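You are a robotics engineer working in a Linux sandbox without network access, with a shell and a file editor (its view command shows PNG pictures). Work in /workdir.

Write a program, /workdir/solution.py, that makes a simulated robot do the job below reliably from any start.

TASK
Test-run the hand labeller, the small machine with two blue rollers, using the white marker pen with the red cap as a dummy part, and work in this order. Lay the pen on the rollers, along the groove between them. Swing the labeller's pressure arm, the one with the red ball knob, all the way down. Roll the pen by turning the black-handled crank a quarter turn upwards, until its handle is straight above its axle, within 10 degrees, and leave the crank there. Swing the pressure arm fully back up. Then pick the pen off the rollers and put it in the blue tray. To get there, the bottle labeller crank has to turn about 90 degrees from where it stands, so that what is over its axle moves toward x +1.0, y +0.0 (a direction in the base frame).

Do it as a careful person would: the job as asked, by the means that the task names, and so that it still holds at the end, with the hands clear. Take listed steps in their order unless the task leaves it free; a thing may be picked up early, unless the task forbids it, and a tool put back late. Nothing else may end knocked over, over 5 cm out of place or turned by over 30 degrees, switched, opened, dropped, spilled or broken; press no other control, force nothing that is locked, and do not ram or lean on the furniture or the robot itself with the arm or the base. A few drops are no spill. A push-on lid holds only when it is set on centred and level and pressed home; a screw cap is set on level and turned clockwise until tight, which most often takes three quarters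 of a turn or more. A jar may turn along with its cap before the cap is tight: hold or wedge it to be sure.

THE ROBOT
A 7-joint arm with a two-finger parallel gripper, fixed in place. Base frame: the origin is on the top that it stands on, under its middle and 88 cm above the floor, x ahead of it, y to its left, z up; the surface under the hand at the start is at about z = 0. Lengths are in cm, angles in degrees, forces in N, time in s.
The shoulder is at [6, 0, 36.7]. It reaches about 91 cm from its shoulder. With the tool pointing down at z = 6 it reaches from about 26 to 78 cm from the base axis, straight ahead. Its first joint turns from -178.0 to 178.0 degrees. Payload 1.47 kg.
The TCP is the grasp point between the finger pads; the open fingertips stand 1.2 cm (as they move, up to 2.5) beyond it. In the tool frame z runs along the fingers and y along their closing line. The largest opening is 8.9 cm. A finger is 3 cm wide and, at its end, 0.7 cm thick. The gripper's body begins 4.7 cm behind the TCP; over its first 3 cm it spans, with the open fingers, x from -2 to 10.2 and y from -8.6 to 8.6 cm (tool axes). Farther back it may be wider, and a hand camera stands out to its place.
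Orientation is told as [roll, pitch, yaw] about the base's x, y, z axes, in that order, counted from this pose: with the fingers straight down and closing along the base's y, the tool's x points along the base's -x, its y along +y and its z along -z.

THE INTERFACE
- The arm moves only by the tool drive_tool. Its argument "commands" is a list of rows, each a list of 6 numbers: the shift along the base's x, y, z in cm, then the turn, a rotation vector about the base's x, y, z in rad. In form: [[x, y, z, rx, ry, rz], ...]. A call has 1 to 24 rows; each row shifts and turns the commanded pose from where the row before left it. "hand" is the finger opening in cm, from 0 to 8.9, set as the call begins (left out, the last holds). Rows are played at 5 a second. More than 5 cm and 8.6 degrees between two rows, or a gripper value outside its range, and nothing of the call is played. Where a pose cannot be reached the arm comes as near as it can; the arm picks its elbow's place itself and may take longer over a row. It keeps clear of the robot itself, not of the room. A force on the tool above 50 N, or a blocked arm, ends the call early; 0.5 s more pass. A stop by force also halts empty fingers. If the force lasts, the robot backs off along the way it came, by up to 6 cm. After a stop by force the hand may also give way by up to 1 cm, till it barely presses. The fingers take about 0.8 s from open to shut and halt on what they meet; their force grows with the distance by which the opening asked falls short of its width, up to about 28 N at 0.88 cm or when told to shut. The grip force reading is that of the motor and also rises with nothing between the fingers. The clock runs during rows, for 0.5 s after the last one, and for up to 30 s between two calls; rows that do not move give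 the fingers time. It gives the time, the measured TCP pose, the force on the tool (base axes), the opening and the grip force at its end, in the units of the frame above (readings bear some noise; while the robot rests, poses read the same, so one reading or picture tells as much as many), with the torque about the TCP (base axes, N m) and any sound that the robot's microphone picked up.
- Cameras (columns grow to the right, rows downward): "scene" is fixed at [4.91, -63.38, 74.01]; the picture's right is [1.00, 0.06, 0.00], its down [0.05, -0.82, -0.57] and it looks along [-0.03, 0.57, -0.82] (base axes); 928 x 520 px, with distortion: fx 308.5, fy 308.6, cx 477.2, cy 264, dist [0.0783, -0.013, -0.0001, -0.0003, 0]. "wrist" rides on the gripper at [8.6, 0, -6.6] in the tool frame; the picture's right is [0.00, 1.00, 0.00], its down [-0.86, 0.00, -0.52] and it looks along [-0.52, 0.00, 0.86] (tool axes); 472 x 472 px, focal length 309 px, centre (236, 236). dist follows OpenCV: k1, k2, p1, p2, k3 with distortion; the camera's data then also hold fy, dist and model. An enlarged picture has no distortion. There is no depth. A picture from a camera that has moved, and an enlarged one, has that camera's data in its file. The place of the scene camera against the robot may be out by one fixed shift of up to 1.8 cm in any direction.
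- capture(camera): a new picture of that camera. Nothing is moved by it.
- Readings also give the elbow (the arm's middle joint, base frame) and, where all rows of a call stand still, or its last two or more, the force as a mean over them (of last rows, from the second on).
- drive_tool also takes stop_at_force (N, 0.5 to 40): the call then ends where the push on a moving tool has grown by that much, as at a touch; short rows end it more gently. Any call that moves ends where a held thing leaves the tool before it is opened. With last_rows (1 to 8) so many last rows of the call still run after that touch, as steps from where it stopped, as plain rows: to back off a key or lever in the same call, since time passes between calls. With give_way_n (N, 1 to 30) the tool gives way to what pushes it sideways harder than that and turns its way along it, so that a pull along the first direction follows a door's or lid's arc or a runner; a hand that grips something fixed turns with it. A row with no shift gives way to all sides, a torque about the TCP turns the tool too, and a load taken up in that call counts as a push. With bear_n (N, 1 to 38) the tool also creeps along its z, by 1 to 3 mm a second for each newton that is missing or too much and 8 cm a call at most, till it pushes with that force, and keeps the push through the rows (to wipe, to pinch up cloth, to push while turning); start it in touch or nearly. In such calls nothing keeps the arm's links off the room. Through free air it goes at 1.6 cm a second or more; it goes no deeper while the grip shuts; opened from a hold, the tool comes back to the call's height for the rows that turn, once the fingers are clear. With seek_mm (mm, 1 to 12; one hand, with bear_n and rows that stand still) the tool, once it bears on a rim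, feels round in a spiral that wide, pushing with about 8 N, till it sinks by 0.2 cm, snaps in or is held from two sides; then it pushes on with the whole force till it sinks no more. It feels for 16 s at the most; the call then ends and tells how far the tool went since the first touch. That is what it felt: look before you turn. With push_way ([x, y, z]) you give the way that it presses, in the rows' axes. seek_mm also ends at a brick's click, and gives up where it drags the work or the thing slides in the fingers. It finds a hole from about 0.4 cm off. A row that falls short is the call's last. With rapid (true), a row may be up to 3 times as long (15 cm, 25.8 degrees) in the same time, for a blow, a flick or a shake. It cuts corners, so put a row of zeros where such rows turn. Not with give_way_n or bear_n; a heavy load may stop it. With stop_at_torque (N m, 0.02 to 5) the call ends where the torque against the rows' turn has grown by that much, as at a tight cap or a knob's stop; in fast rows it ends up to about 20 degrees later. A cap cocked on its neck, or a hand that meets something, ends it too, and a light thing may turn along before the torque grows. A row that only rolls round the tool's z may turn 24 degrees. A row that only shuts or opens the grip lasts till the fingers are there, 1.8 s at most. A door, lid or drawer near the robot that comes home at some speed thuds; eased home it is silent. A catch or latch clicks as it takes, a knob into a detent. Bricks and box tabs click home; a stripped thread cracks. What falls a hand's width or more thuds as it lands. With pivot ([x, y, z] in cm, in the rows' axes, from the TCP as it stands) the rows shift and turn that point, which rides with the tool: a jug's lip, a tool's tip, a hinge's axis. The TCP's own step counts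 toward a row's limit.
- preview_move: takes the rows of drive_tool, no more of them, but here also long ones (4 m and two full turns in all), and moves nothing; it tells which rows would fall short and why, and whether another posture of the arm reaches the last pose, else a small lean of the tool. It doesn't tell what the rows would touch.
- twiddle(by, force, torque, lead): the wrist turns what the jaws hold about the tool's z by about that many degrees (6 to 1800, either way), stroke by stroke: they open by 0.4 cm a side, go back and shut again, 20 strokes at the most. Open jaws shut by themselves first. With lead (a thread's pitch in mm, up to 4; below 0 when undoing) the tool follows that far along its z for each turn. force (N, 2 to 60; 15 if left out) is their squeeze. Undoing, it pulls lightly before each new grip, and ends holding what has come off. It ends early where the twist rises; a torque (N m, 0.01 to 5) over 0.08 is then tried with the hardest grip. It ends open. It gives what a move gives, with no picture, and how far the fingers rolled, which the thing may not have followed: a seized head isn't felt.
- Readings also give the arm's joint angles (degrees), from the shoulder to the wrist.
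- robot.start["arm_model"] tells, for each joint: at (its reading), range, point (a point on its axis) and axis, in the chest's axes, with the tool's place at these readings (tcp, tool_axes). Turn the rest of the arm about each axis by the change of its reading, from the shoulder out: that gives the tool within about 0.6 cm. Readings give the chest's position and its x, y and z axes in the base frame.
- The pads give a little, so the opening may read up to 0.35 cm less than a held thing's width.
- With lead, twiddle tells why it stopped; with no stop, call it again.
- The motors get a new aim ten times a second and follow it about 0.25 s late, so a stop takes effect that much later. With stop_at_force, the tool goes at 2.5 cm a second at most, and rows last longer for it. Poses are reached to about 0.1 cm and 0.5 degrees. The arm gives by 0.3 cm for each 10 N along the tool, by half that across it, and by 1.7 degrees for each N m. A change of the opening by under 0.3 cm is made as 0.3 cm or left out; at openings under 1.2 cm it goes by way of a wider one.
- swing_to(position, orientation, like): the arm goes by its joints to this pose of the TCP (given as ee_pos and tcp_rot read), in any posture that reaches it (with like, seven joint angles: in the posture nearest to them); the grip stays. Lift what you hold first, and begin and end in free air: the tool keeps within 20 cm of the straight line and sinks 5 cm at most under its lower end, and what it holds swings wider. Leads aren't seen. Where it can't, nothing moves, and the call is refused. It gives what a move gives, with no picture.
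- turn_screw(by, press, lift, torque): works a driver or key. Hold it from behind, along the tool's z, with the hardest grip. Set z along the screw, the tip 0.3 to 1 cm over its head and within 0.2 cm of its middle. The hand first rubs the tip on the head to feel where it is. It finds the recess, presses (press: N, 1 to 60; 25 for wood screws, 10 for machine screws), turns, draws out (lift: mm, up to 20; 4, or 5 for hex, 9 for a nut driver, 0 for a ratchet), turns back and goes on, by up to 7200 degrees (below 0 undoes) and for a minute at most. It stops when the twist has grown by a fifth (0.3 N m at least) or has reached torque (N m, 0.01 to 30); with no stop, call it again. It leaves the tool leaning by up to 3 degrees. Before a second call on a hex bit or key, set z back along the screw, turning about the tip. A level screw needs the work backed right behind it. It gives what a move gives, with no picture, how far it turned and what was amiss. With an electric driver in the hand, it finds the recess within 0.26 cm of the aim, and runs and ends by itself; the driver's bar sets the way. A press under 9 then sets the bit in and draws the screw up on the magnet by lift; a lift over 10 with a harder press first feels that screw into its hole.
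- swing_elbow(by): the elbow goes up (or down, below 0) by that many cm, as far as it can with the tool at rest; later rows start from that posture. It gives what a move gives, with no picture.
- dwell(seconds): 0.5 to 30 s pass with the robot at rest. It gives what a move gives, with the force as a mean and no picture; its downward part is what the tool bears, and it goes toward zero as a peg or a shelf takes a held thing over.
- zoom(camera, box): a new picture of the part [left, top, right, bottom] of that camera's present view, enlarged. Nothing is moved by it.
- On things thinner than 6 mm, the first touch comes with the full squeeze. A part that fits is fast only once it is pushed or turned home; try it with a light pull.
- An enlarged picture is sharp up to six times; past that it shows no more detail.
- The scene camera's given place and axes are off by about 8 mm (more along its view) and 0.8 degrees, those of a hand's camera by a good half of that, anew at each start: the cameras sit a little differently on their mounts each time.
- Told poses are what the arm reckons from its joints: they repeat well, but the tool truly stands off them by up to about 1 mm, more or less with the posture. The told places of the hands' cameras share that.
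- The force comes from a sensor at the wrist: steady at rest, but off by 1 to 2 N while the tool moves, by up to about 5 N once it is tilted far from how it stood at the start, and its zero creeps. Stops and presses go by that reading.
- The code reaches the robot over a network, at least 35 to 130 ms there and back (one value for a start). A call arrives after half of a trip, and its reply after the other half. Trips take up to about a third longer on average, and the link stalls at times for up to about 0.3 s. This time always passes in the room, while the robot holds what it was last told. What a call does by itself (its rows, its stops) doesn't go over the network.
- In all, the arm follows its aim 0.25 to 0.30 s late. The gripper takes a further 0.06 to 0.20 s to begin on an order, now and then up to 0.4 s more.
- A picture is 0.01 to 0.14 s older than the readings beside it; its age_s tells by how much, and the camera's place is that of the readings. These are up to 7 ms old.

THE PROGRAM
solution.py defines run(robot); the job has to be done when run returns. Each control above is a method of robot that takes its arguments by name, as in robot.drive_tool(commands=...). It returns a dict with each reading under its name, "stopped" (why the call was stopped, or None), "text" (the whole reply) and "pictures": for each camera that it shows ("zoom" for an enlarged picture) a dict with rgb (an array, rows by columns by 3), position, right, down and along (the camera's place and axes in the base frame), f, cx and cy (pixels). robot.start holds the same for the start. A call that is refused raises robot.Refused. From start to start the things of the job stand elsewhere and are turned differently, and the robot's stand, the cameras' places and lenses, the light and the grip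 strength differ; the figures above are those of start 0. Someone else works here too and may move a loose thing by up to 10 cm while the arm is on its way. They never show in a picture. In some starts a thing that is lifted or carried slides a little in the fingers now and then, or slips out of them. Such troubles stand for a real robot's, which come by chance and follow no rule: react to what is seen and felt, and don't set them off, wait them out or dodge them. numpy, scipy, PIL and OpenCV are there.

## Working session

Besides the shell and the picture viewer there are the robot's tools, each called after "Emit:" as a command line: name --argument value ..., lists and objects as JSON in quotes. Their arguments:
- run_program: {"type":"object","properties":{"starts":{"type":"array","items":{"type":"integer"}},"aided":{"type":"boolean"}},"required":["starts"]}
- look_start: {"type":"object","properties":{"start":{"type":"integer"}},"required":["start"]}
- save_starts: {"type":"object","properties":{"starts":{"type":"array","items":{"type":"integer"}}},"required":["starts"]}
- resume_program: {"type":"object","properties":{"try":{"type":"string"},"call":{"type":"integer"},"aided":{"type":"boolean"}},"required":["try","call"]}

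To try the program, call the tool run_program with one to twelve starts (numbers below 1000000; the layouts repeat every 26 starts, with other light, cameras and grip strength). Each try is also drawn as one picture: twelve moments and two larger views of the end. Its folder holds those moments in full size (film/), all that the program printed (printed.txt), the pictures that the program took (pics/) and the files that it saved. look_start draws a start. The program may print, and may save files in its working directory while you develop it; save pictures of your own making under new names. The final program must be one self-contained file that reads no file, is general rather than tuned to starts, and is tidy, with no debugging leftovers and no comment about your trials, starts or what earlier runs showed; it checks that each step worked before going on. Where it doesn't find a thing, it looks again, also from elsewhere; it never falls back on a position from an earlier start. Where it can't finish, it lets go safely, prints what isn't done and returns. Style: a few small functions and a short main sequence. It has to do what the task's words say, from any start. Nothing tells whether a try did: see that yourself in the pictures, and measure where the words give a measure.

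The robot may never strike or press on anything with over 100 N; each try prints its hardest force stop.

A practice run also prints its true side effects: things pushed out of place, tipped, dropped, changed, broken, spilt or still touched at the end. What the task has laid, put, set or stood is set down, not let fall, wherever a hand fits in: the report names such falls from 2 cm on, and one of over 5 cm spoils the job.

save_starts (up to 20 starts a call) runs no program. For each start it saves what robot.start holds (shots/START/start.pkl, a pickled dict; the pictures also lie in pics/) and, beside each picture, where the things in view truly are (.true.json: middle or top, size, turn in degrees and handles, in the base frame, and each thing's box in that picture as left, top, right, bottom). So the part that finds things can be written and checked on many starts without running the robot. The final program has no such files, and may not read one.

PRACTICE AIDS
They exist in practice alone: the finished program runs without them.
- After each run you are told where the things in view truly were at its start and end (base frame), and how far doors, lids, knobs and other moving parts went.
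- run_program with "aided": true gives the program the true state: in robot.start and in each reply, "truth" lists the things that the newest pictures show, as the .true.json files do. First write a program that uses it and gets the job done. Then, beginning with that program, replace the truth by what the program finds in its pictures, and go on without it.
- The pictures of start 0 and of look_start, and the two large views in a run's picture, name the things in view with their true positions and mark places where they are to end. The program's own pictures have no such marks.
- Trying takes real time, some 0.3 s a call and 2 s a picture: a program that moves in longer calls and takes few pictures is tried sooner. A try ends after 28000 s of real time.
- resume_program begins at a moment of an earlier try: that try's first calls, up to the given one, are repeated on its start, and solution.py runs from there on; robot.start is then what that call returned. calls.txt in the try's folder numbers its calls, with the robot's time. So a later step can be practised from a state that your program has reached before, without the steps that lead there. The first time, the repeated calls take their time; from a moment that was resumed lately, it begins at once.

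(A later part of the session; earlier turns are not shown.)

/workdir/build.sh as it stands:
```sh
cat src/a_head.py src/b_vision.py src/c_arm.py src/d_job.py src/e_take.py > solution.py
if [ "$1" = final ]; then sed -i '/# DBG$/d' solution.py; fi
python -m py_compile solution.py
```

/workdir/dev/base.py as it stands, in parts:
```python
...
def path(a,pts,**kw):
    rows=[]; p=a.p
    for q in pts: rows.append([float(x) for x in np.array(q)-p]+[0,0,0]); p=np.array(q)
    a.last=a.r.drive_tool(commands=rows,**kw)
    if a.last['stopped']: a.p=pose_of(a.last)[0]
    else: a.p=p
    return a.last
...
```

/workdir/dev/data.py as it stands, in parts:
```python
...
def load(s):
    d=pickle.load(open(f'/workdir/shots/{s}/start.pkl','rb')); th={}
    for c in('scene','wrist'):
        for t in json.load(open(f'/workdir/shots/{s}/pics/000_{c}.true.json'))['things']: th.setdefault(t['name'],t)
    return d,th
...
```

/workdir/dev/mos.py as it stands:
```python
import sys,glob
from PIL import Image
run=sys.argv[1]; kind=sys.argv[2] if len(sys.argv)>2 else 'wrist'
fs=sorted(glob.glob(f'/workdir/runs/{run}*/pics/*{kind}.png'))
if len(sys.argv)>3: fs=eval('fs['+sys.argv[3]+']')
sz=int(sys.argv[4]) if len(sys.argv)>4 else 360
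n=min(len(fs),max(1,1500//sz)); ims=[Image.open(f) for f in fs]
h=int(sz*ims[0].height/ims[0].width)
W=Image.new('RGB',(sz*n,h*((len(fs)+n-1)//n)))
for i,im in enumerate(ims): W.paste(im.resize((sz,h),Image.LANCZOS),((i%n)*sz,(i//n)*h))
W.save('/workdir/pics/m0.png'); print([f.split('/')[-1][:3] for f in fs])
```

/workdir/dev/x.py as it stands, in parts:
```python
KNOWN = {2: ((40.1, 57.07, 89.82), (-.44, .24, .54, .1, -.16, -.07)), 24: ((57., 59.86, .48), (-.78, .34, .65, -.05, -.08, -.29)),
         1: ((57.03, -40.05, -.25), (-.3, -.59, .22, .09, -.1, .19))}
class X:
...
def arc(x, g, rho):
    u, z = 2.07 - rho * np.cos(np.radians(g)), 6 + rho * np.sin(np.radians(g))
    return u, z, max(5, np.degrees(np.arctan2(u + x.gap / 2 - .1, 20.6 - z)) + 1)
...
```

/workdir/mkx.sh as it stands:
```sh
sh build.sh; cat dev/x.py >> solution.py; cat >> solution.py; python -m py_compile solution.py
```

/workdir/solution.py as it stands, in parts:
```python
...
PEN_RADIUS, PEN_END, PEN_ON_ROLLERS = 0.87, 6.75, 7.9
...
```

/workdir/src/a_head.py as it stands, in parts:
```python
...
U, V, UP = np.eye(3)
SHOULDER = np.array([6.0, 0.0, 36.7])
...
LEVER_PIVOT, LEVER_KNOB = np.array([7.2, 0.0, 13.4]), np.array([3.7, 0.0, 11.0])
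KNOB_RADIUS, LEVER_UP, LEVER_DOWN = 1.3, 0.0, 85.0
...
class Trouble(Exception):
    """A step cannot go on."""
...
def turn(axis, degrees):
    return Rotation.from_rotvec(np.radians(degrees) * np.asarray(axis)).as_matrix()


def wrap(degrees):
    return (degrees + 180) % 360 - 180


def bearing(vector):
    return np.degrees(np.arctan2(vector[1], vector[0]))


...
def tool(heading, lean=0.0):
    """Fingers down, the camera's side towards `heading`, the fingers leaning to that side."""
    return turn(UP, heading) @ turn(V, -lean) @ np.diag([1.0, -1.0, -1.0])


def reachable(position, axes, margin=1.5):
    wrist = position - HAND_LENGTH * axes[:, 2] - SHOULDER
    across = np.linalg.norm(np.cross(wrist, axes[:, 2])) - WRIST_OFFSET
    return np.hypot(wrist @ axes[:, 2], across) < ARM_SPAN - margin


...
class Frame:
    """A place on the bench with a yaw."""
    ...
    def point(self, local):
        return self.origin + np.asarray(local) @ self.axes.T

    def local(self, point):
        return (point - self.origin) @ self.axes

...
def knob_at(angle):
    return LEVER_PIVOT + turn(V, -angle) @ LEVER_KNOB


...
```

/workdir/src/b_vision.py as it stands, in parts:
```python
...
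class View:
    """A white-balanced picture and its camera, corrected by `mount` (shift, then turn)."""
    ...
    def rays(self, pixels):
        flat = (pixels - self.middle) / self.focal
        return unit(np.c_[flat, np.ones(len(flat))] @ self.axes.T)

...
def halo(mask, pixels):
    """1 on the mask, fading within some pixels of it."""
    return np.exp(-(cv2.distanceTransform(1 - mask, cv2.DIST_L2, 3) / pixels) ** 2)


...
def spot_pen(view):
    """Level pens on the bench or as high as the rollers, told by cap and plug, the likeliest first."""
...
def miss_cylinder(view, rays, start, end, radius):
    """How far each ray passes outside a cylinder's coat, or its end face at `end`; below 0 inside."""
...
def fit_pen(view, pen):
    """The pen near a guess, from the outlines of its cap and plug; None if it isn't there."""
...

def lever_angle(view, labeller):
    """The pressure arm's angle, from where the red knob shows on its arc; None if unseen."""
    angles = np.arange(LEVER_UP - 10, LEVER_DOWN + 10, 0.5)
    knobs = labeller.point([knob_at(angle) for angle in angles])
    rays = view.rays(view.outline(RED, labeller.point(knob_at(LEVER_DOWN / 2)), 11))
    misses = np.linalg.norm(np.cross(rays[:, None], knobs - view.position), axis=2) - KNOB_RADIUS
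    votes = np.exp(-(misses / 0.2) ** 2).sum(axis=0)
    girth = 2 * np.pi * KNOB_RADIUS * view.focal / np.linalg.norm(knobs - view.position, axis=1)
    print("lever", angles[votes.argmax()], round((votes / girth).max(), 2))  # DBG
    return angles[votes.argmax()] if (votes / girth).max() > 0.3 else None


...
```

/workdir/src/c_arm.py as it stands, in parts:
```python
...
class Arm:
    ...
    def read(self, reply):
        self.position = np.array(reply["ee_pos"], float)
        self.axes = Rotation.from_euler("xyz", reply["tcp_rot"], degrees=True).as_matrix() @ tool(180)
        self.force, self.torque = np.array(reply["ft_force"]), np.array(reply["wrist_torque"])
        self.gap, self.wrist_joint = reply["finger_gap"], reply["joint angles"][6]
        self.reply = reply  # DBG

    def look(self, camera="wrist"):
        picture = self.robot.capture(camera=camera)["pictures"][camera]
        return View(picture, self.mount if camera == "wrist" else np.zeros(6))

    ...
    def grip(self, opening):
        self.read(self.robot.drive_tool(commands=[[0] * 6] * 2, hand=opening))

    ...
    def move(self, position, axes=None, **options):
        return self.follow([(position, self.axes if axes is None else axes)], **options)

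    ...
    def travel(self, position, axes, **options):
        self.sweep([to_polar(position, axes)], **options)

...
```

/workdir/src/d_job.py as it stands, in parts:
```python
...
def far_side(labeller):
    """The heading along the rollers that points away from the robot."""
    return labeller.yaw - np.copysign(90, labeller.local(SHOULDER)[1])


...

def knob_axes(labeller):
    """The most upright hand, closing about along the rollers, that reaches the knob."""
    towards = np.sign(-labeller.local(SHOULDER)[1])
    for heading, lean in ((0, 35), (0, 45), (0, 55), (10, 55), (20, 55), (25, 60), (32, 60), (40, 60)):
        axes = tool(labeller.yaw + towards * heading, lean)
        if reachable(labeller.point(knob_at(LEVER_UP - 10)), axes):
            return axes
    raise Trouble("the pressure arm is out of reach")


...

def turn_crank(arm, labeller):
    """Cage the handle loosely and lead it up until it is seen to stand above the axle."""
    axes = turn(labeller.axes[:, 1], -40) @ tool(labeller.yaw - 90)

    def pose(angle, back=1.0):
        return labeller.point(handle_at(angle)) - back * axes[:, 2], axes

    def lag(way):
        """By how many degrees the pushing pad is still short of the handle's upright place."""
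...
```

View /workdir/start0/pics/000_scene.png

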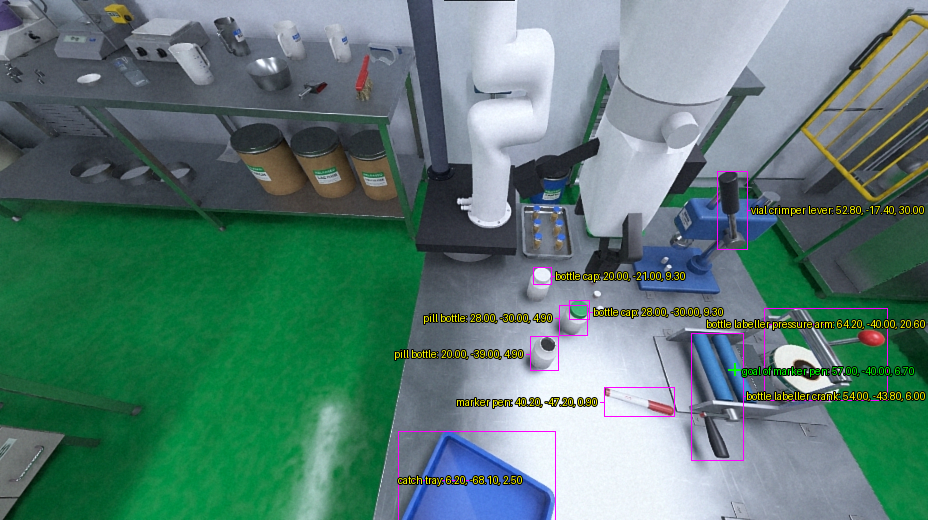

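```bash
cd /workdir && ls runs | tail -30; cat runs/041_start19/printed.txt | head -120; ls runs/041_start19 runs/041_start19/film; cat runs/041_start19/calls.txt | cut -c1-150 | tail -50
```

```text
031_start0
032_start0
033_start0
034_start0
035_start0
036_start0
037_start0
038_start0
039_start0
039_start1
040_start1
041_start19
041_start2
041_start24
041_start8
042_start2
043_start2
044_start2
045_start2
046_start2
047_start1
048_start1
049_start1
050_start2
051_start2
052_start1
053_start1
054_start1
055_start1
056_start2
labeller scores [0.69]
labeller scores [0.56, 1.33]
view [-25.4, 16.1, 28.5, 113.7, 4.7, 41.8, 130.4] [18.41, -3.08, 63.6]
fit labeller [68.18 12.43  0.  ] 44.68 [ 0.02  0.03 -0.01  0.1  -0.11 -0.2  -0.07 -0.07] 0.99
view [-27.4, 16.8, 38.1, 115.6, -18.4, 33.1, 65.2] [18.49, -2.89, 63.48]
fit labeller [68.52 12.04  0.  ] 44.69 [ 0.01  0.05 -0.42  0.11 -0.25 -0.13 -0.26 -0.1 ] 0.99
view [-78.2, 44.7, 76.3, 129.5, -26.2, 17.3, -40.1] [15.37, -19.99, 56.71]
fit labeller [68.56 12.11  0.  ] 44.85 [ 0.03  0.06 -0.56  0.31 -0.37  0.1  -0.1  -0.2 ] 0.98
pen scores [(1.5, 0.87)]
pen scores [(1.5, 0.87)]
fit pen [55.68 -4.2   0.84] [-0.357  0.934  0.005] 0.99
plan False 0 0
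fit pen [55.69 -4.12  0.9 ] [-0.357  0.934  0.015] 0.97
plan False 0 0
pen scores [(1.5, 0.87)]
pen scores [(1.5, 0.87)]
fit pen [ 48.85 -10.98   0.88] [-0.502  0.865  0.028] 0.99
plan False 0 0
fit pen [ 48.84 -11.02   0.85] [-0.495  0.868  0.027] 1.0
plan False 0 0
fit pen [ 48.77 -11.03   0.84] [-0.494  0.87   0.003] 0.95
plan False 0 0
   stop: stopped in row 2: the force on the tool changed by as much as was asked; the commanded pose now lies on the row's line, as far along as the tool got [ 48.61 -10.65   5.91] [0.1 0.  0.2]
pen scores [(1.5, 0.87)]
pen scores [(1.5, 0.87)]
fit pen [ 48.85 -10.98   0.85] [-0.503  0.864  0.024] 0.99
plan False 0 0
fit pen [ 48.84 -11.04   0.95] [-0.498  0.867  0.024] 1.0
plan False 0 0
fit pen [ 48.85 -11.02   0.94] [-0.497  0.868 -0.005] 0.92
plan False 0 0
   stop: stopped in row 2: the force on the tool changed by as much as was asked; the commanded pose now lies on the row's line, as far along as the tool got [ 48.63 -10.64   5.85] [-0.3  0.1 -0.2]
pen scores [(1.5, 0.87)]
pen scores [(1.5, 0.87)]
fit pen [ 48.82 -11.03   0.88] [-0.501  0.866  0.013] 0.99
plan False 0 0
fit pen [ 48.84 -11.01   0.85] [-0.494  0.869  0.03 ] 1.0
plan False 0 0
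fit pen [ 48.88 -11.02   0.95] [-0.496  0.869 -0.003] 0.97
plan False 0 0
   stop: stopped in row 2: the force on the tool changed by as much as was asked; the commanded pose now lies on the row's line, as far along as the tool got [ 48.58 -10.62   5.8 ] [ 0.4 -0.2  0.1]
pen scores [(1.5, 0.87)]
pen scores [(1.5, 0.87)]
fit pen [ 48.81 -11.03   0.87] [-0.501  0.865  0.02 ] 1.0
plan False 0 0
fit pen [ 48.85 -11.03   0.85] [-0.496  0.868  0.035] 1.0
plan False 0 0
fit pen [ 48.82 -11.01   0.9 ] [-0.495  0.869 -0.005] 0.96
plan False 0 0
grasp [0.02 0.   0.06] 1.67 [0.1 0.  0.2]
fit pen [68.55 12.07 10.1 ] [-0.702  0.712 -0.004] 0.9
in hand [-0.4  -0.03  2.02] [-0.985 -0.002 -0.17 ]
held [-0.03 -0.02 10.1 ] [ 0.005  1.    -0.004]
   stop: stopped in row 9: the force on the tool changed by as much as was asked; the commanded pose now lies on the row's line, as far along as the tool got [68.54 12.05  9.87] [0.5 0.7 0.7]
touch [0.08 0.02 7.81] 7.17 [0.5 0.7 0.7] [-0.02  0.   -0.02]
fit pen [68.58 12.06  6.82] [-0.708  0.706  0.021] 0.93
lever -0.5 0.82
knob grip 2.56 [2.2 1.2 1.8] 23.7
   stop: stopped in row 11: the held thing left the tool; the commanded pose is now the measured one [72.14 15.55 25.28] [ 1.  -0.1  1.3]
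lever 5.5 0.87
knob grip 2.56 [-0.6 -0.5  1.6] 24.2
   stop: stopped in row 11: the held thing left the tool; the commanded pose is now the measured one [71.46 14.93 25.04] [ 0.7 -0.7  1.1]
lever 9.5 0.87
knob grip 2.56 [0.9 0.5 1. ] 23.5
   stop: stopped in row 11: the held thing left the tool; the commanded pose is now the measured one [71.06 14.57 24.77] [ 0.8 -0.1  1.2]
lever 14.0 0.83
Not done: the pressure arm is not at its stop
runs/041_start19:
calls.txt
film
film.png
pics
printed.txt
solution.py

runs/041_start19/film:
00_0s.png
01_9s.png
02_25s.png
03_36s.png
04_49s.png
05_61s.png
06_67s.png
07_79s.png
08_91s.png
09_104s.png
10_116s.png
11_124s.png
38 49.5 s drive_tool
39 49.6 s capture
40 51.8 s drive_tool
41 51.9 s capture
42 54.0 s drive_tool
43 54.1 s capture
44 55.2 s drive_tool
45 57.0 s drive_tool
46 58.5 s drive_tool
47 58.5 s capture
48 60.8 s drive_tool
49 60.9 s capture
50 63.2 s drive_tool
51 63.3 s capture
52 65.2 s drive_tool
53 65.3 s capture
54 67.5 s drive_tool
55 68.9 s drive_tool
56 70.9 s drive_tool
57 73.6 s drive_tool
58 75.4 s drive_tool
59 75.5 s capture
60 76.8 s drive_tool
61 79.1 s drive_tool
62 80.5 s drive_tool
63 82.0 s drive_tool
64 82.1 s capture
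65 84.8 s drive_tool
66 89.0 s drive_tool
67 90.8 s drive_tool
68 90.9 s capture
69 93.2 s drive_tool
70 94.9 s drive_tool
71 97.6 s drive_tool
72 99.3 s drive_tool
73 101.0 s drive_tool
74 101.0 s capture
75 103.9 s drive_tool
76 105.6 s drive_tool
77 108.2 s drive_tool
78 109.8 s drive_tool
79 111.5 s drive_tool
80 111.5 s capture
81 114.4 s drive_tool
82 116.1 s drive_tool
83 118.8 s drive_tool
84 120.6 s drive_tool
85 122.2 s drive_tool
86 122.3 s capture
87 123.8 s drive_tool
```

```bash
cd /workdir && ls runs/041_start24/film runs/041_start8/film; grep -n "knob\|lever" runs/041_start24/printed.txt runs/041_start8/printed.txt runs/041_start2/printed.txt runs/040_start1/printed.txt | cut -d/ -f2- | head -80; cat tab.py | head -30
```

```text
runs/041_start24/film:
00_0s.png
01_6s.png
02_27s.png
03_38s.png
04_57s.png
05_67s.png
06_88s.png
07_99s.png
08_120s.png
09_135s.png
10_161s.png
11_170s.png

runs/041_start8/film:
00_0s.png
01_9s.png
02_14s.png
03_29s.png
04_40s.png
05_46s.png
06_59s.png
07_65s.png
08_77s.png
09_89s.png
10_94s.png
11_103s.png
041_start24/printed.txt:25:lever -0.5 0.69
041_start24/printed.txt:26:knob grip 2.55 [1.6 0.3 0.1] 27.9
041_start24/printed.txt:27:knob 2.5 79.3 2.55 [ 2.  -3.3 11.6]
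041_start24/printed.txt:28:knob 5.0 81.9 2.55 [ 0.8 -4.  11.9]
041_start24/printed.txt:29:knob 7.5 84.7 2.55 [-0.5 -4.2 12.3]
041_start24/printed.txt:30:knob 10.0 86.8 2.55 [-0.3 -4.7 12.7]
041_start24/printed.txt:31:knob end 86.8 2.55 [-0.3 -4.7 12.7]
041_start24/printed.txt:32:lever 85.0 0.63
041_start24/printed.txt:38:lever 85.0 0.61
041_start24/printed.txt:39:knob grip 2.55 [-0.5  3.7  0.3] 28.2
041_start24/printed.txt:40:knob 2.5 2.9 2.53 [-10.8  -2.3   4.6]
041_start24/printed.txt:41:knob 5.0 0.4 2.53 [-10.6  -2.8   4.5]
041_start24/printed.txt:42:knob 7.5 -1.9 2.53 [-11.5  -2.2   5.3]
041_start24/printed.txt:43:knob end -1.9 2.53 [-11.5  -2.2   5.3]
041_start24/printed.txt:44:lever -0.5 0.7
041_start2/printed.txt:44:lever 0.0 0.75
041_start2/printed.txt:45:knob grip 2.56 [ 0.8  0.5 -0.1] 27.7
041_start2/printed.txt:46:knob 2.5 79.4 2.56 [-0.8  0.7 14.7]
041_start2/printed.txt:47:knob 5.0 81.8 2.56 [-1.4  1.1 14.9]
041_start2/printed.txt:48:knob 7.5 84.6 2.56 [-4.   1.6 15.5]
041_start2/printed.txt:49:knob 10.0 86.0 2.56 [-6.5  2.9 19.7]
041_start2/printed.txt:50:knob 12.5 86.3 2.56 [-5.3  3.1 24.5]
041_start2/printed.txt:51:knob end 86.3 2.56 [-5.3  3.1 24.5]
041_start2/printed.txt:52:lever 85.5 0.69
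041_start2/printed.txt:58:lever 85.5 0.74
041_start2/printed.txt:59:knob grip 2.56 [2.  0.7 0. ] 27.9
041_start2/printed.txt:60:knob 2.5 1.9 2.56 [-12.3   1.5   3.9]
041_start2/printed.txt:61:knob 5.0 -0.5 2.56 [-13.    1.5   4.1]
041_start2/printed.txt:62:knob 7.5 -1.4 2.52 [-23.2   4.9   7.4]
041_start2/printed.txt:63:knob end -1.4 2.52 [-23.2   4.9   7.4]
041_start2/printed.txt:64:lever 0.0 0.79
040_start1/printed.txt:23:lever -0.5 0.75
040_start1/printed.txt:24:knob grip 2.56 [0.8 0.2 0.5] 22.6
040_start1/printed.txt:25:knob 2.5 [-3.120e+00  1.000e-02  1.969e+01] 2.56 [ 1.3  3.4 17.1]
040_start1/printed.txt:26:knob 5.0 [-3.400e+00  1.000e-02  1.921e+01] 2.56 [ 1.1  2.8 16.9]
040_start1/printed.txt:27:knob 7.5 [-3.660e+00  1.000e-02  1.867e+01] 2.56 [-1.8  3.9 17.8]
040_start1/printed.txt:28:knob 10.0 [-3.84  0.04 18.2 ] 2.56 [-4.   4.8 18.7]
040_start1/printed.txt:29:knob end [-3.84  0.04 18.1 ] 2.56 [-2.   5.1 23.2]
040_start1/printed.txt:30:lever 84.5 0.71
040_start1/printed.txt:36:lever 84.5 0.7
040_start1/printed.txt:37:knob grip 2.56 [ 0.  -0.5 -0.2] 22.7
040_start1/printed.txt:38:knob 2.5 [10.26  0.08 25.19] 2.56 [-14.4   4.3   6.5]
040_start1/printed.txt:39:knob 5.0 [10.76  0.07 25.03] 2.56 [-14.2   4.    6.7]
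040_start1/printed.txt:40:knob 7.5 [11.14  0.08 24.9 ] 2.56 [-16.7   5.5   7. ]
040_start1/printed.txt:41:knob 10.0 [11.48  0.08 24.77] 2.52 [-20.9   6.9   9.2]
040_start1/printed.txt:42:knob 12.5 [11.94  0.07 24.56] 2.52 [-20.7   7.2   9.1]
040_start1/printed.txt:43:knob 15.0 [12.57  0.07 24.12] 2.92 [-11.4   3.4   4.2]
040_start1/printed.txt:44:knob 17.5 [13.25  0.07 23.54] 2.83 [-4.4  0.6  0.3]
040_start1/printed.txt:46:lever -0.5 0.79
import json,pickle,sys,glob,os
import numpy as np
for s in sorted(int(x) for x in os.listdir('shots')):
    d=pickle.load(open(f'shots/{s}/start.pkl','rb'))
    th={}
    for c in('scene','wrist'):
        for t in json.load(open(f'shots/{s}/pics/000_{c}.true.json'))['things']: th.setdefault(t['name'],t)
    p=d['pictures']['scene']
    g=lambda n,k: th.get(n,{}).get(k)
    print(s,'ee',d['ee_pos'],'pen',g('marker pen','centre'),g('marker pen','yaw'),'tray',g('catch tray','centre'),g('catch tray','yaw'),'rol',g('bottle labeller rollers','top'),g('bottle labeller rollers','yaw'),g('bottle labeller pressure arm','now'),g('bottle labeller crank','now'), d['joint angles'])
```

View /workdir/runs/041_start24/film.png

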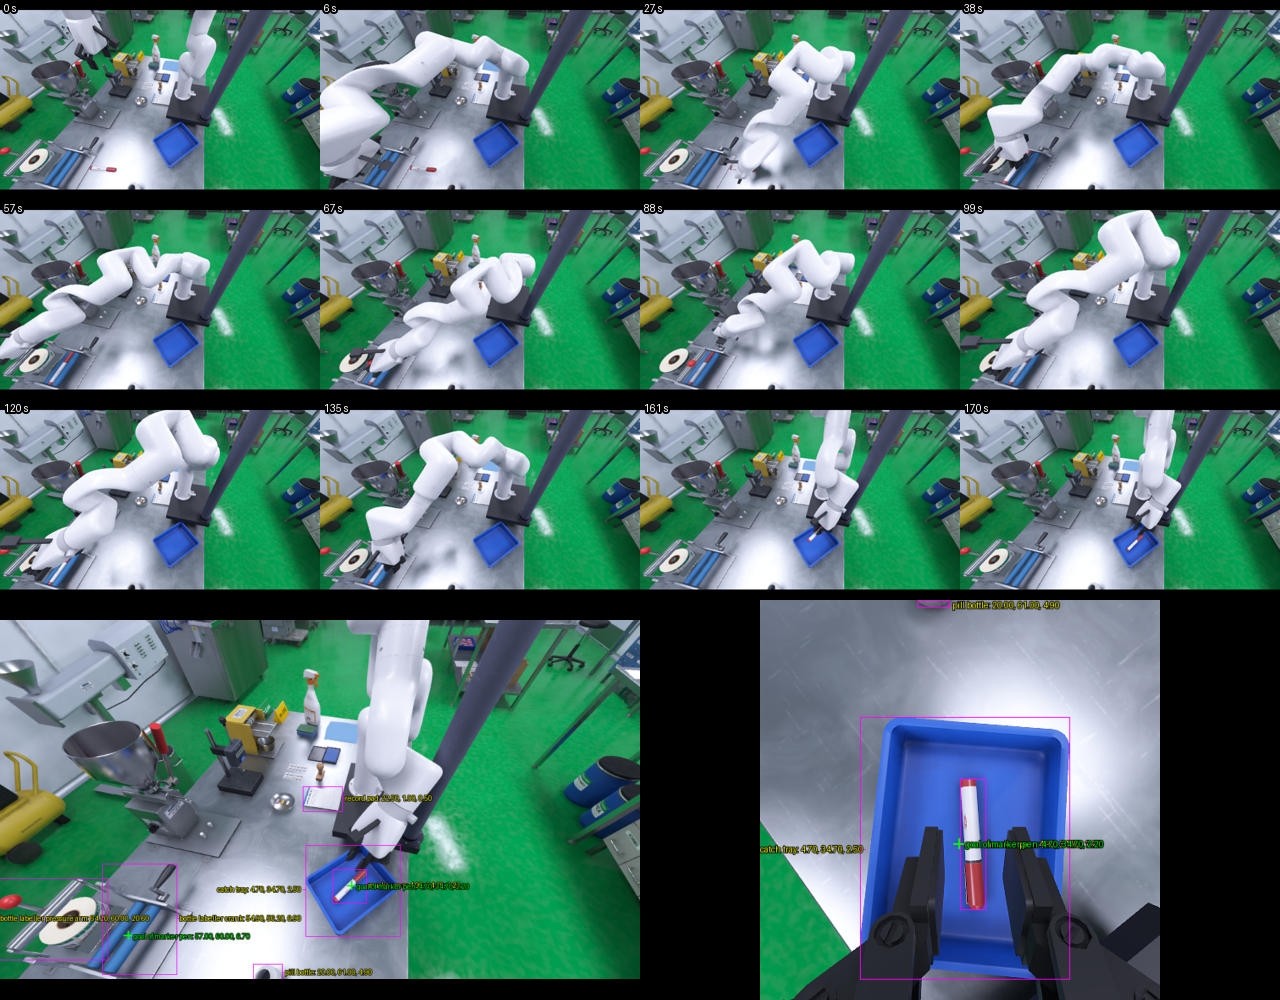

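```bash
cd /workdir && python - <<'E'
import re
s=open('src/d_job.py').read()
a=s.index('def knob_axes'); b=s.index('def turn_crank')
new='''def knob_axes(labeller, angle):
    """The hand comes from the robot's side and rolls with the knob, so that a pad pushes it along its arc."""
    heading = (labeller.yaw + far_side(labeller)) / 2
    roll = np.copysign(0.85 * np.clip(angle - 5, 0, LEVER_DOWN), labeller.local(SHOULDER)[1])
    for lean in range(35, 76, 5):
        if reachable(labeller.point(knob_at(LEVER_UP - 10)), tool(heading, lean)):
            return tool(heading, lean) @ turn(UP, roll)
    raise Trouble("the pressure arm is out of reach")


def swing_lever(arm, labeller, start, goal):
    """Take the knob and swing the pressure arm on to its stop, until it is seen to be there."""
    way, in_pads = np.sign(goal - start), np.array([-0.3, 0.0, 0.4])

    def pose(angle, back=0):
        axes = knob_axes(labeller, angle)
        return labeller.point(knob_at(angle)) - axes @ (in_pads + back * UP), axes

    def reached():
        spoke = labeller.local(arm.position + arm.axes @ in_pads) - LEVER_PIVOT
        return bearing(spoke[[0, 2]]) - bearing(LEVER_KNOB[[0, 2]])

    arm.travel(labeller.point([-12, 0, 31]), knob_axes(labeller, start), hand=5.5)
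    arm.move(*pose(start, 8))
    angle = lever_angle(arm.look(), labeller)
    for _ in range(4):
        if angle is None or way * (goal - angle) < 3:
            break
        arm.follow([pose(angle, 8), pose(angle)], step=1.5)
        arm.grip(0)
        print("knob grip", arm.gap, arm.force, arm.reply["finger_force"], arm.reply["joint angles"])  # DBG
        with suppress(Dropped):
            arm.follow([pose(a) for a in np.linspace(angle, goal, int(abs(goal - angle) / 3) + 2)], pressing=True)
            for beyond in np.arange(2.5, 21, 2.5):
                print("knob", beyond, round(reached(), 1), arm.gap, (arm.force @ labeller.axes).round(1))  # DBG
                if way * (reached() - goal) > 1 or np.linalg.norm(arm.force) > 42:
                    break
                arm.move(*pose(goal + way * beyond), pressing=True)
            print("knob end", round(reached(), 1), arm.gap, (arm.force @ labeller.axes).round(1), arm.reply["joint angles"])  # DBG
            arm.move(arm.position, arm.aim[1], pressing=True, step=0.5)
        arm.grip(5.5)
        arm.move(arm.position - 8 * arm.axes[:, 2], step=2.5)
        angle = lever_angle(arm.look(), labeller)
    arm.move(labeller.point([-12, 0, 31]))
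    if angle is None or way * (goal - angle) >= 3:
        raise Trouble("the pressure arm is not at its stop")


'''
open('src/d_job.py','w').write(s[:a]+new+s[b:])
s=open('dev/x.py').read()
s=s.replace("1: ((57.03","19: ((68.56, 12.11, 44.85), (-.56, .31, -.37, .1, -.1, -.2)), 1: ((57.03")
open('dev/x.py','w').write(s)
E
sh mkx.sh <<'E'
def run(robot):
    x = X(robot, 19); arm, L = x.arm, x.L
    inner = arm.follow
    def follow(poses, **o):
        if o.get('pressing') and len(poses) > 10:
            for i in range(0, len(poses), 6):
                inner(poses[i:i+6], **o); print('   ', i, arm.gap, (arm.force @ arm.axes).round(0), np.linalg.norm(arm.force).round(0))
            return True
        return inner(poses, **o)
    arm.follow = follow
    swing_lever(arm, L, LEVER_UP, LEVER_DOWN)
    turn_crank(arm, L)
    swing_lever(arm, L, LEVER_DOWN, LEVER_UP)
E
```

```text
(no output)
```

Emit:
resume_program --try "041_start19" --call 65

```text
start 19: the program ran to its end; ended at 168 s after 55 calls; force stops 0; side effects: none; picture: runs/057_start19/film.png
truly, at the start (base frame, cm): marker pen middle [55.8, -4.1, 0.9], turned 111.0 degrees; bottle labeller rollers top [68.6, 12.0, 6.7], turned -45.0 degrees; bottle labeller pressure arm middle [73.7, 17.1, 20.6], turned to -0.0 degrees (shut 0.0, open 85.0); bottle labeller crank middle [69.1, 7.3, 6.0], turned to 90.0 degrees (shut 0.0, open 360.0); catch tray middle [45.5, -48.4, 2.5], turned -104.0 degrees; pill bottle middle [41.7, -13.4, 4.9], turned 5.0 degrees; bottle cap middle [41.0, -1.4, 9.3], turned -16.0 degrees; bottle cap middle [29.0, -0.7, 9.3], turned -160.0 degrees
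truly, at the end (base frame, cm): marker pen middle [68.7, 12.1, 6.7], turned 135.0 degrees; bottle labeller rollers top [68.6, 12.0, 6.7], turned -45.0 degrees; bottle labeller pressure arm middle [73.6, 17.0, 20.6], turned to 1.3 degrees (shut 0.0, open 85.0); bottle labeller crank middle [69.8, 7.9, 6.9], turned to 181.6 degrees (shut 0.0, open 360.0); catch tray middle [45.5, -48.4, 2.5], turned -104.0 degrees; vial crimper lever middle [49.6, 25.0, 30.0], turned to -0.0 degrees (shut 0.0, open 70.0); bottle labeller idle roller middle [70.1, 13.5, 6.0], turned to -61.4 degrees (shut 0.0, open 360.0); bottle cap middle [41.0, -1.4, 9.3], turned -16.0 degrees; pill bottle middle [41.0, -1.4, 4.9], turned -16.0 degrees; vial crimper ram middle [46.3, 30.8, 16.6], slid to 0.0 (shut 0.0, open 4.5); desiccant canister middle [43.5, 7.5, 1.0], turned 61.0 degrees; desiccant canister middle [40.3, 10.8, 1.0], turned -117.0 degrees; label roll middle [78.8, 22.3, 5.0], turned -171.0 degrees; pill bottle middle [40.4, -14.2, 4.9], turned 6.0 degrees; bottle cap middle [29.0, -0.7, 9.3], turned -160.0 degrees; desiccant canister middle [37.0, 13.7, 1.0], turned -62.0 degrees
truly, parts that move: bottle labeller pressure arm turns from 0 (shut) to 85 (open) degrees: -0 at the start, -0 to 85 on the way, 1.3 at the end; bottle labeller crank turns from 0 (shut) to 360 (open) degrees: 90 at the start, 90 to 181.6 on the way, 181.6 at the end; bottle labeller idle roller turns from 0 (shut) to 360 (open) degrees: 0 at the start, -61.9 to 0 on the way, -61.4 at the end; vial crimper lever turns from 0 (shut) to 70 (open) degrees: -0 at the start, -0 to -0 on the way, -0 at the end; vial crimper ram slides from 0 (shut) to 45 (open) mm: -0 at the start, -0 to -0 on the way, 0 at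 the end; syrup filler stroke dial turns from 0 (shut) to 180 (open) degrees: 90 at the start, 90 to 90 on the way, 90 at the end; syrup filler lever turns from 0 (shut) to 60 (open) degrees: -0 at the start, -0 to -0 on the way, -0 at the end
lever -0.5 0.81
knob grip 2.56 [-0.4 -2.3  0.6] 24.0 [-133.5, -43.4, 144.7, 91.5, 26.6, 19.6, 3.7]
    0 2.68 [ 14. -10.  19.] 25.0
    6 2.79 [ 12. -16.   8.] 21.0
    12 2.56 [  6. -24.   1.] 25.0
    18 2.56 [ -1. -23. -19.] 30.0
    24 2.56 [ -1. -17. -18.] 25.0
knob 2.5 73.5 2.56 [ 6.1  3.8 23.9]
knob 5.0 76.1 2.56 [ 5.   5.5 25.6]
knob 7.5 78.7 2.56 [ 4.5  2.8 25. ]
knob 10.0 81.0 2.56 [ 4.6  3.8 25.1]
knob 12.5 83.7 2.56 [ 4.3  2.6 25.6]
knob 15.0 86.1 2.56 [ 3.3  2.5 26.5]
knob end 86.1 2.56 [ 3.3  2.5 26.5] [-147.3, -30.5, 166.1, 116.5, 77.9, -5.7, 15.3]
lever 85.5 0.76
crank [-1.  0.  1.] 0.55
crank grip 2.56 [ 0.8 -0.3  1.2]
    0 2.68 [-1.  5. -2.] 5.0
    6 2.64 [ 1.  2. -2.] 3.0
    12 2.6 [ 1.  2. -2.] 3.0
    18 2.64 [ 1.  2. -2.] 3.0
crank lag 90.0 6.176354051097044 2.64 [-2.9 -1.1  0.3]
crank lag 96.17635405109705 -0.8231589282894892 2.64 [-2.4 -0.9 -0.7]
crank [90. 91. 92.] 0.45
lever 85.0 0.76
knob grip 2.56 [-1.2 -1.7 -0.1] 24.0 [-111.7, -46.6, 122.3, 116.1, 89.8, 19.9, 16.6]
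    0 2.56 [-6. 23.  9.] 25.0
    6 2.56 [-14.  27. -10.] 32.0
    12 2.56 [-14.  22. -11.] 28.0
    18 2.53 [-14.  18. -12.] 26.0
    24 2.53 [-12.  16. -15.] 25.0
knob 2.5 6.3 2.53 [-24.1   2.    5.5]
knob 5.0 3.9 2.53 [-24.8   1.4   5.9]
knob 7.5 1.7 2.53 [-24.    0.5   6.5]
knob 10.0 -1.0 2.53 [-24.1   0.6   7.4]
knob 12.5 -3.3 2.53 [-23.4  -1.3   8.6]
knob end -3.3 2.53 [-23.4  -1.3   8.6] [-120.2, -59.3, 120.1, 84.3, 60.5, 33.0, -12.8]
lever 1.0 0.81
```

```bash
cd /workdir && python dev/mos.py 041_start19 wrist "4:12" 370; python - <<'E'
import json,os,numpy as np,sys
sys.path.insert(0,'.')
exec(open('src/a_head.py').read())
for s in range(26):
    th={}
    for c in('scene','wrist'):
        for t in json.load(open(f'shots/{s}/pics/000_{c}.true.json'))['things']: th.setdefault(t['name'],t)
    r=th.get('bottle labeller rollers')
    if not r: print(s,'no rollers'); continue
    L=Frame(*r['top'][:2], r['yaw']+90)
    f=lambda n: (L.local(np.array(th[n]['centre']))[:2].round(0).tolist(), round(wrap(th[n]['yaw']-L.yaw))) if n in th else None
    print(s, f('marker pen'), f('catch tray'), f('pill bottle'))
E
```

```text
['009', '010', '013', '015', '017', '020', '022', '025']
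0 ([-17.0, -7.0], -12) ([-51.0, -28.0], 158) ([-37.0, 1.0], -40)
1 ([-23.0, -3.0], 123) ([-39.0, -38.0], 162) ([-37.0, 1.0], -40)
2 ([-13.0, -6.0], -115) ([-60.0, -45.0], -112) ([-37.0, 19.0], 155)
3 ([-26.0, -1.0], -59) ([-33.0, -34.0], -93) ([-29.0, 10.0], -61)
4 ([-24.0, -5.0], 13) ([-45.0, -26.0], -179) None
5 ([-14.0, -2.0], 67) ([-32.0, -33.0], 158) ([-37.0, 1.0], -40)
6 ([-24.0, -6.0], 70) ([-53.0, -26.0], 35) ([-37.0, 1.0], -40)
7 ([-22.0, -2.0], -47) ([-32.0, -23.0], -28) ([-29.0, 10.0], -61)
8 ([-23.0, -6.0], -3) ([-46.0, -26.0], -23) ([-37.0, 1.0], -40)
9 ([-27.0, -2.0], -48) ([-49.0, -33.0], 135) ([-37.0, 1.0], -40)
10 ([-26.0, -4.0], 116) ([-35.0, -30.0], 87) None
11 ([-21.0, -6.0], 32) ([-35.0, -29.0], 122) ([-37.0, 1.0], -40)
12 ([-15.0, -7.0], 133) ([-58.0, -37.0], 24) None
13 ([-15.0, -4.0], 46) ([-35.0, -18.0], -78) None
14 ([-21.0, -2.0], -32) ([-31.0, -32.0], -107) ([-37.0, 19.0], 155)
15 ([-21.0, -3.0], 102) ([-54.0, -36.0], 3) None
16 ([-23.0, -4.0], 72) ([-46.0, -31.0], -149) None
17 ([-16.0, -2.0], 128) ([-37.0, -18.0], -149) ([-37.0, 1.0], -40)
18 ([-16.0, -5.0], -136) ([-43.0, -33.0], 110) ([-37.0, 1.0], -40)
19 ([-20.0, -2.0], 66) ([-59.0, -26.0], -149) ([-37.0, 1.0], -40)
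20 ([-24.0, -3.0], -26) None None
21 ([-25.0, -6.0], -91) ([-47.0, -39.0], -20) ([-37.0, 1.0], -40)
22 ([-25.0, -5.0], -134) ([-44.0, -36.0], 63) None
23 ([-15.0, -6.0], -102) ([-53.0, -34.0], 45) None
24 ([-17.0, -4.0], -172) ([-52.0, -25.0], 47) None
25 ([-17.0, -3.0], 15) ([-36.0, -27.0], -156) ([-29.0, 10.0], -61)
```

View /workdir/pics/m0.png

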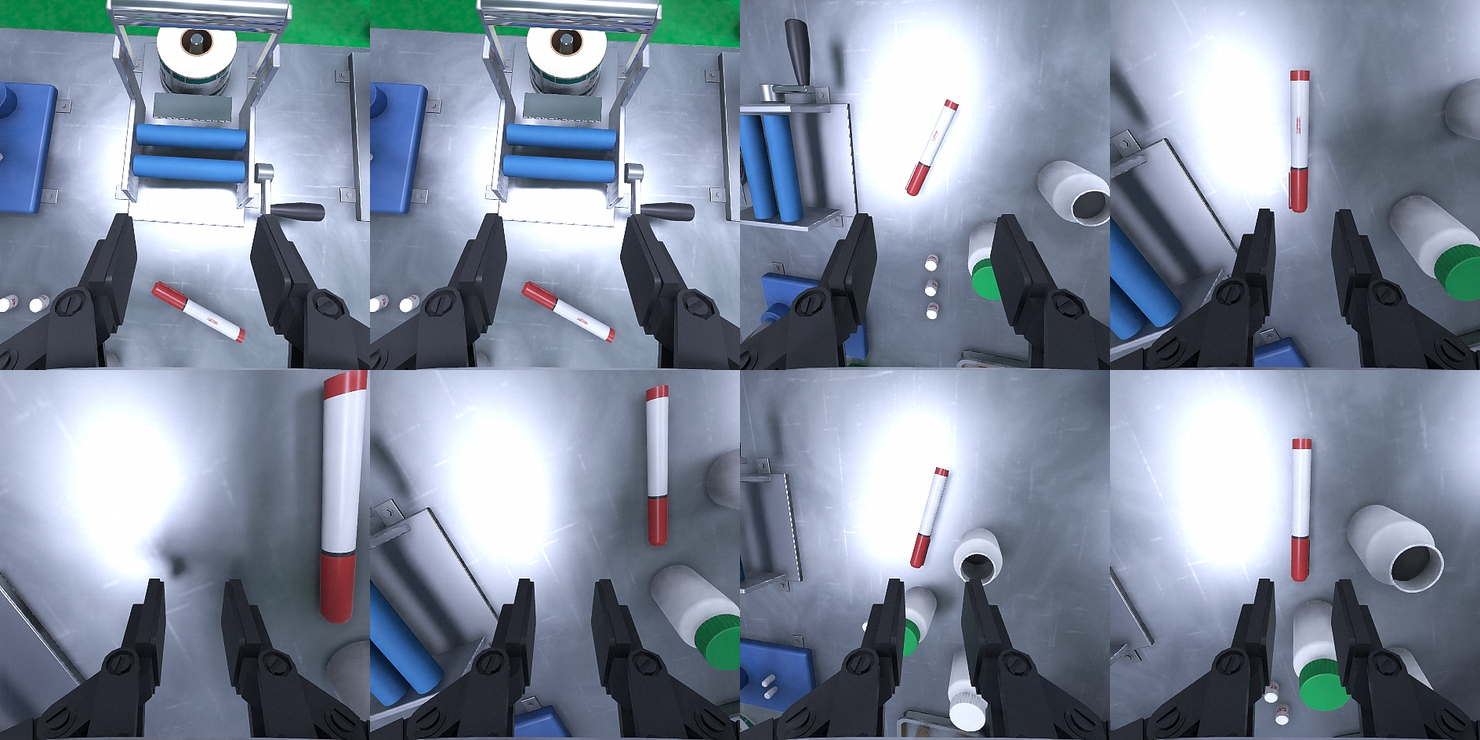

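```bash
cd /workdir && for r in 042 043 044 045 046 047 048 049 050 051 052 053 054 055 056; do echo "$r: $(grep -o ' i-\?[0-9]\+' runs/$r*/printed.txt | tr -d ' i' | uniq | tr '\n' ' ' | cut -c1-260)"; done; ls runs/056_start2; cat runs/056_start2/printed.txt | grep -v "fit pen"
```

```text
042: 
043: 
044: 
045: 
046: 
047: -122 -127 -96 -99 -108 -128 -127 -93 -134 -251 -214 -221 -252 -414 -467 -540 -519 -536 -544 -565 
048: -122 -167 -277 -267 -282 -277 -245 -246 -245 -252 -256 -287 -352 -325 -299 -350 -362 -337 -333 -334 -339 
049: -122 -167 -258 -304 -332 -370 -378 -387 -392 -400 -395 -398 -391 -373 -406 -486 -528 -564 -572 -580 -486 -530 -634 -658 -672 -696 -712 -703 -719 -727 -650 -666 -670 -685 
050: -64 -36 -32 -34 -35 -36 -34 -33 -34 -12 -14 -0 1 0 -1 
051: -64 -60 -81 -68 -63 -60 -70 -61 -76 -73 -98 -100 24 27 3 26 49 44 26 19 -1 44 24 20 -7 5 -11 -10 -37 -24 -41 -38 -69 -63 -101 -116 -178 -171 -150 -158 -152 -210 
052: -122 -124 -131 -141 -160 -159 -161 -171 -197 -212 -214 -216 -220 -227 -253 -263 -265 
053: -122 -128 -135 -124 -119 -122 -127 -126 -155 -156 -157 -175 -180 -183 -188 -181 -192 -189 -233 -236 -244 -250 -247 -246 
054: 
055: -122 -136 -154 -168 -180 -193 -290 
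056: -64 -172 -116 -141 -113 -94 -262 -189 -222 -326 -258 -276 -390 -369 
calls.txt
film
film.png
pics
printed.txt
solution.py
## 0 0 p(0.0,6.7)r73 i-64
  stroke p(3.2,7.8)r165 i-172
ledge [2.68 1.49 7.55] [-0.2 -0.   0.3]
closed 1.69 [0.9 0.2 3.9]
  held True p(0.6,9.7)r153 i-116
## 0 0.15 p(-0.2,6.8)r128 i-141
  stroke p(-0.1,6.8)r83 i-113
  stroke p(0.0,6.8)r47 i-94
  stroke p(3.4,7.6)r11 i-262
ledge [2.74 1.53 7.57] [-0.4 -0.   0.3]
closed 1.69 [0.8 0.3 2.6]
  held True p(0.9,9.5)r33 i-189
## 0.15 0 p(-0.1,6.9)r5 i-222
  stroke p(3.2,7.7)r95 i-326
ledge [2.73 1.5  7.61] [-0.7  0.1  0.2]
closed 1.58 [3.  0.1 5.1]
  held True p(0.8,8.7)r79 i-258
## -0.15 -0.15 p(0.1,6.8)r93 i-276
  stroke p(3.4,8.1)r152 i-390
ledge [2.74 1.51 7.59] [-0.4  0.1  0.3]
closed 1.69 [-2.5  0.7  4.8]
  held True p(0.8,9.8)r149 i-369
```

```bash
cd /workdir && python - <<'E'
s=open('src/b_vision.py').read()
new='''def clutter(view, pen):
    """An image that is high near the outlines of all things but the pen and the half-open fingers."""
    shade = cv2.GaussianBlur(np.clip(view.value * 255, 0, 255).astype(np.uint8), (0, 0), 2)
    edges = cv2.Canny(shade, 12, 30) > 0
    pixels = np.argwhere(edges)[:, ::-1]
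    right, down = ((pixels - view.middle) / view.focal).T
    ends = pen.centre + np.outer([-PEN_END, PEN_END], pen.axis)
    edges[edges] = (miss_cylinder(view, view.rays(pixels), *ends, PEN_RADIUS) > 1) & (
        (down < 0.05) | (np.abs(right) > 0.22 + 1.1 * down))
    return halo(edges.astype(np.uint8), 14)


def lever_angle('''
s=s.replace('def lever_angle(',new,1)
open('src/b_vision.py','w').write(s)
E
sh build.sh; cat > dev/t5.py <<'E'
import sys,json,glob; sys.path.insert(0,'/workdir')
from solution import *
from PIL import Image
def load(f):
    d=json.load(open(f.replace('.png','.json'))); d['rgb']=np.array(Image.open(f).convert('RGB')); return d
out=[]
for f in sys.argv[1:]:
    v=View(load(f)); ps=[fit_pen(v,p) for p in spot_pen(v)]; ps=[p for p in ps if p]
    if not ps: continue
    c=clutter(v,ps[0]); im=load(f)['rgb'].copy().astype(float)
    im[...,0]=im[...,0]*(1-c*.5)+255*c*.5; im[...,2]*=(1-c*.5)
    out.append(cv2.resize(im.astype(np.uint8),(370,370)))
while len(out)%4: out.append(out[0]*0)
Image.fromarray(np.vstack([np.hstack(out[i:i+4]) for i in range(0,len(out),4)])).save('/workdir/pics/m0.png')
E
ls runs/041_start{2,8,24}/pics runs/040_start1/pics | grep wrist.png | tr '\n' ' '; cat runs/041_start19/pics/022_wrist.json
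```

```text
000_wrist.png 001_wrist.png 003_wrist.png 006_wrist.png 008_wrist.png 009_wrist.png 012_wrist.png 015_wrist.png 017_wrist.png 025_wrist.png 031_wrist.png 036_wrist.png 052_wrist.png 057_wrist.png 067_wrist.png 072_wrist.png 090_wrist.png 092_wrist.png 097_wrist.png 104_wrist.png 124_wrist.png 125_wrist.png 000_wrist.png 001_wrist.png 007_wrist.png 009_wrist.png 012_wrist.png 013_wrist.png 016_wrist.png 020_wrist.png 022_wrist.png 030_wrist.png 032_wrist.png 035_wrist.png 037_wrist.png 040_wrist.png 047_wrist.png 050_wrist.png 052_wrist.png 054_wrist.png 057_wrist.png 064_wrist.png 070_wrist.png 076_wrist.png 090_wrist.png 095_wrist.png 104_wrist.png 109_wrist.png 121_wrist.png 123_wrist.png 127_wrist.png 134_wrist.png 148_wrist.png 160_wrist.png 000_wrist.png 001_wrist.png 005_wrist.png 007_wrist.png 010_wrist.png 011_wrist.png 014_wrist.png 016_wrist.png 019_wrist.png 027_wrist.png 033_wrist.png 038_wrist.png 052_wrist.png 058_wrist.png 068_wrist.png 073_wrist.png 085_wrist.png 087_wrist.png 092_wrist.png 098_wrist.png 113_wrist.png 114_wrist.png 000_wrist.png 001_wrist.png 004_wrist.png 007_wrist.png 009_wrist.png 010_wrist.png 013_wrist.png 016_wrist.png 018_wrist.png 026_wrist.png 032_wrist.png 035_wrist.png 037_wrist.png 039_wrist.png 042_wrist.png 046_wrist.png 049_wrist.png 051_wrist.png 053_wrist.png 058_wrist.png 061_wrist.png 063_wrist.png 065_wrist.png 070_wrist.png 073_wrist.png 075_wrist.png 077_wrist.png 082_wrist.png 085_wrist.png 087_wrist.png 089_wrist.png {"position": [47.24, -19.1, 31.95], "right": [-0.6899, -0.6928, -0.2102], "down": [-0.7221, 0.6381, 0.2671], "along": [-0.0509, 0.3361, -0.9404], "f": 308.7, "cx": 236.0, "cy": 236.0, "age_s": 0.104}
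```

```bash
cd /workdir && python dev/t5.py runs/041_start19/pics/{013,015,022,025}_wrist.png runs/041_start2/pics/{013,016,032,037}_wrist.png runs/041_start24/pics/{014,016}_wrist.png runs/041_start8/pics/{013,037}_wrist.png runs/040_start1/pics/012_wrist.png | grep -v "pen"
```

```text
(no output)
```

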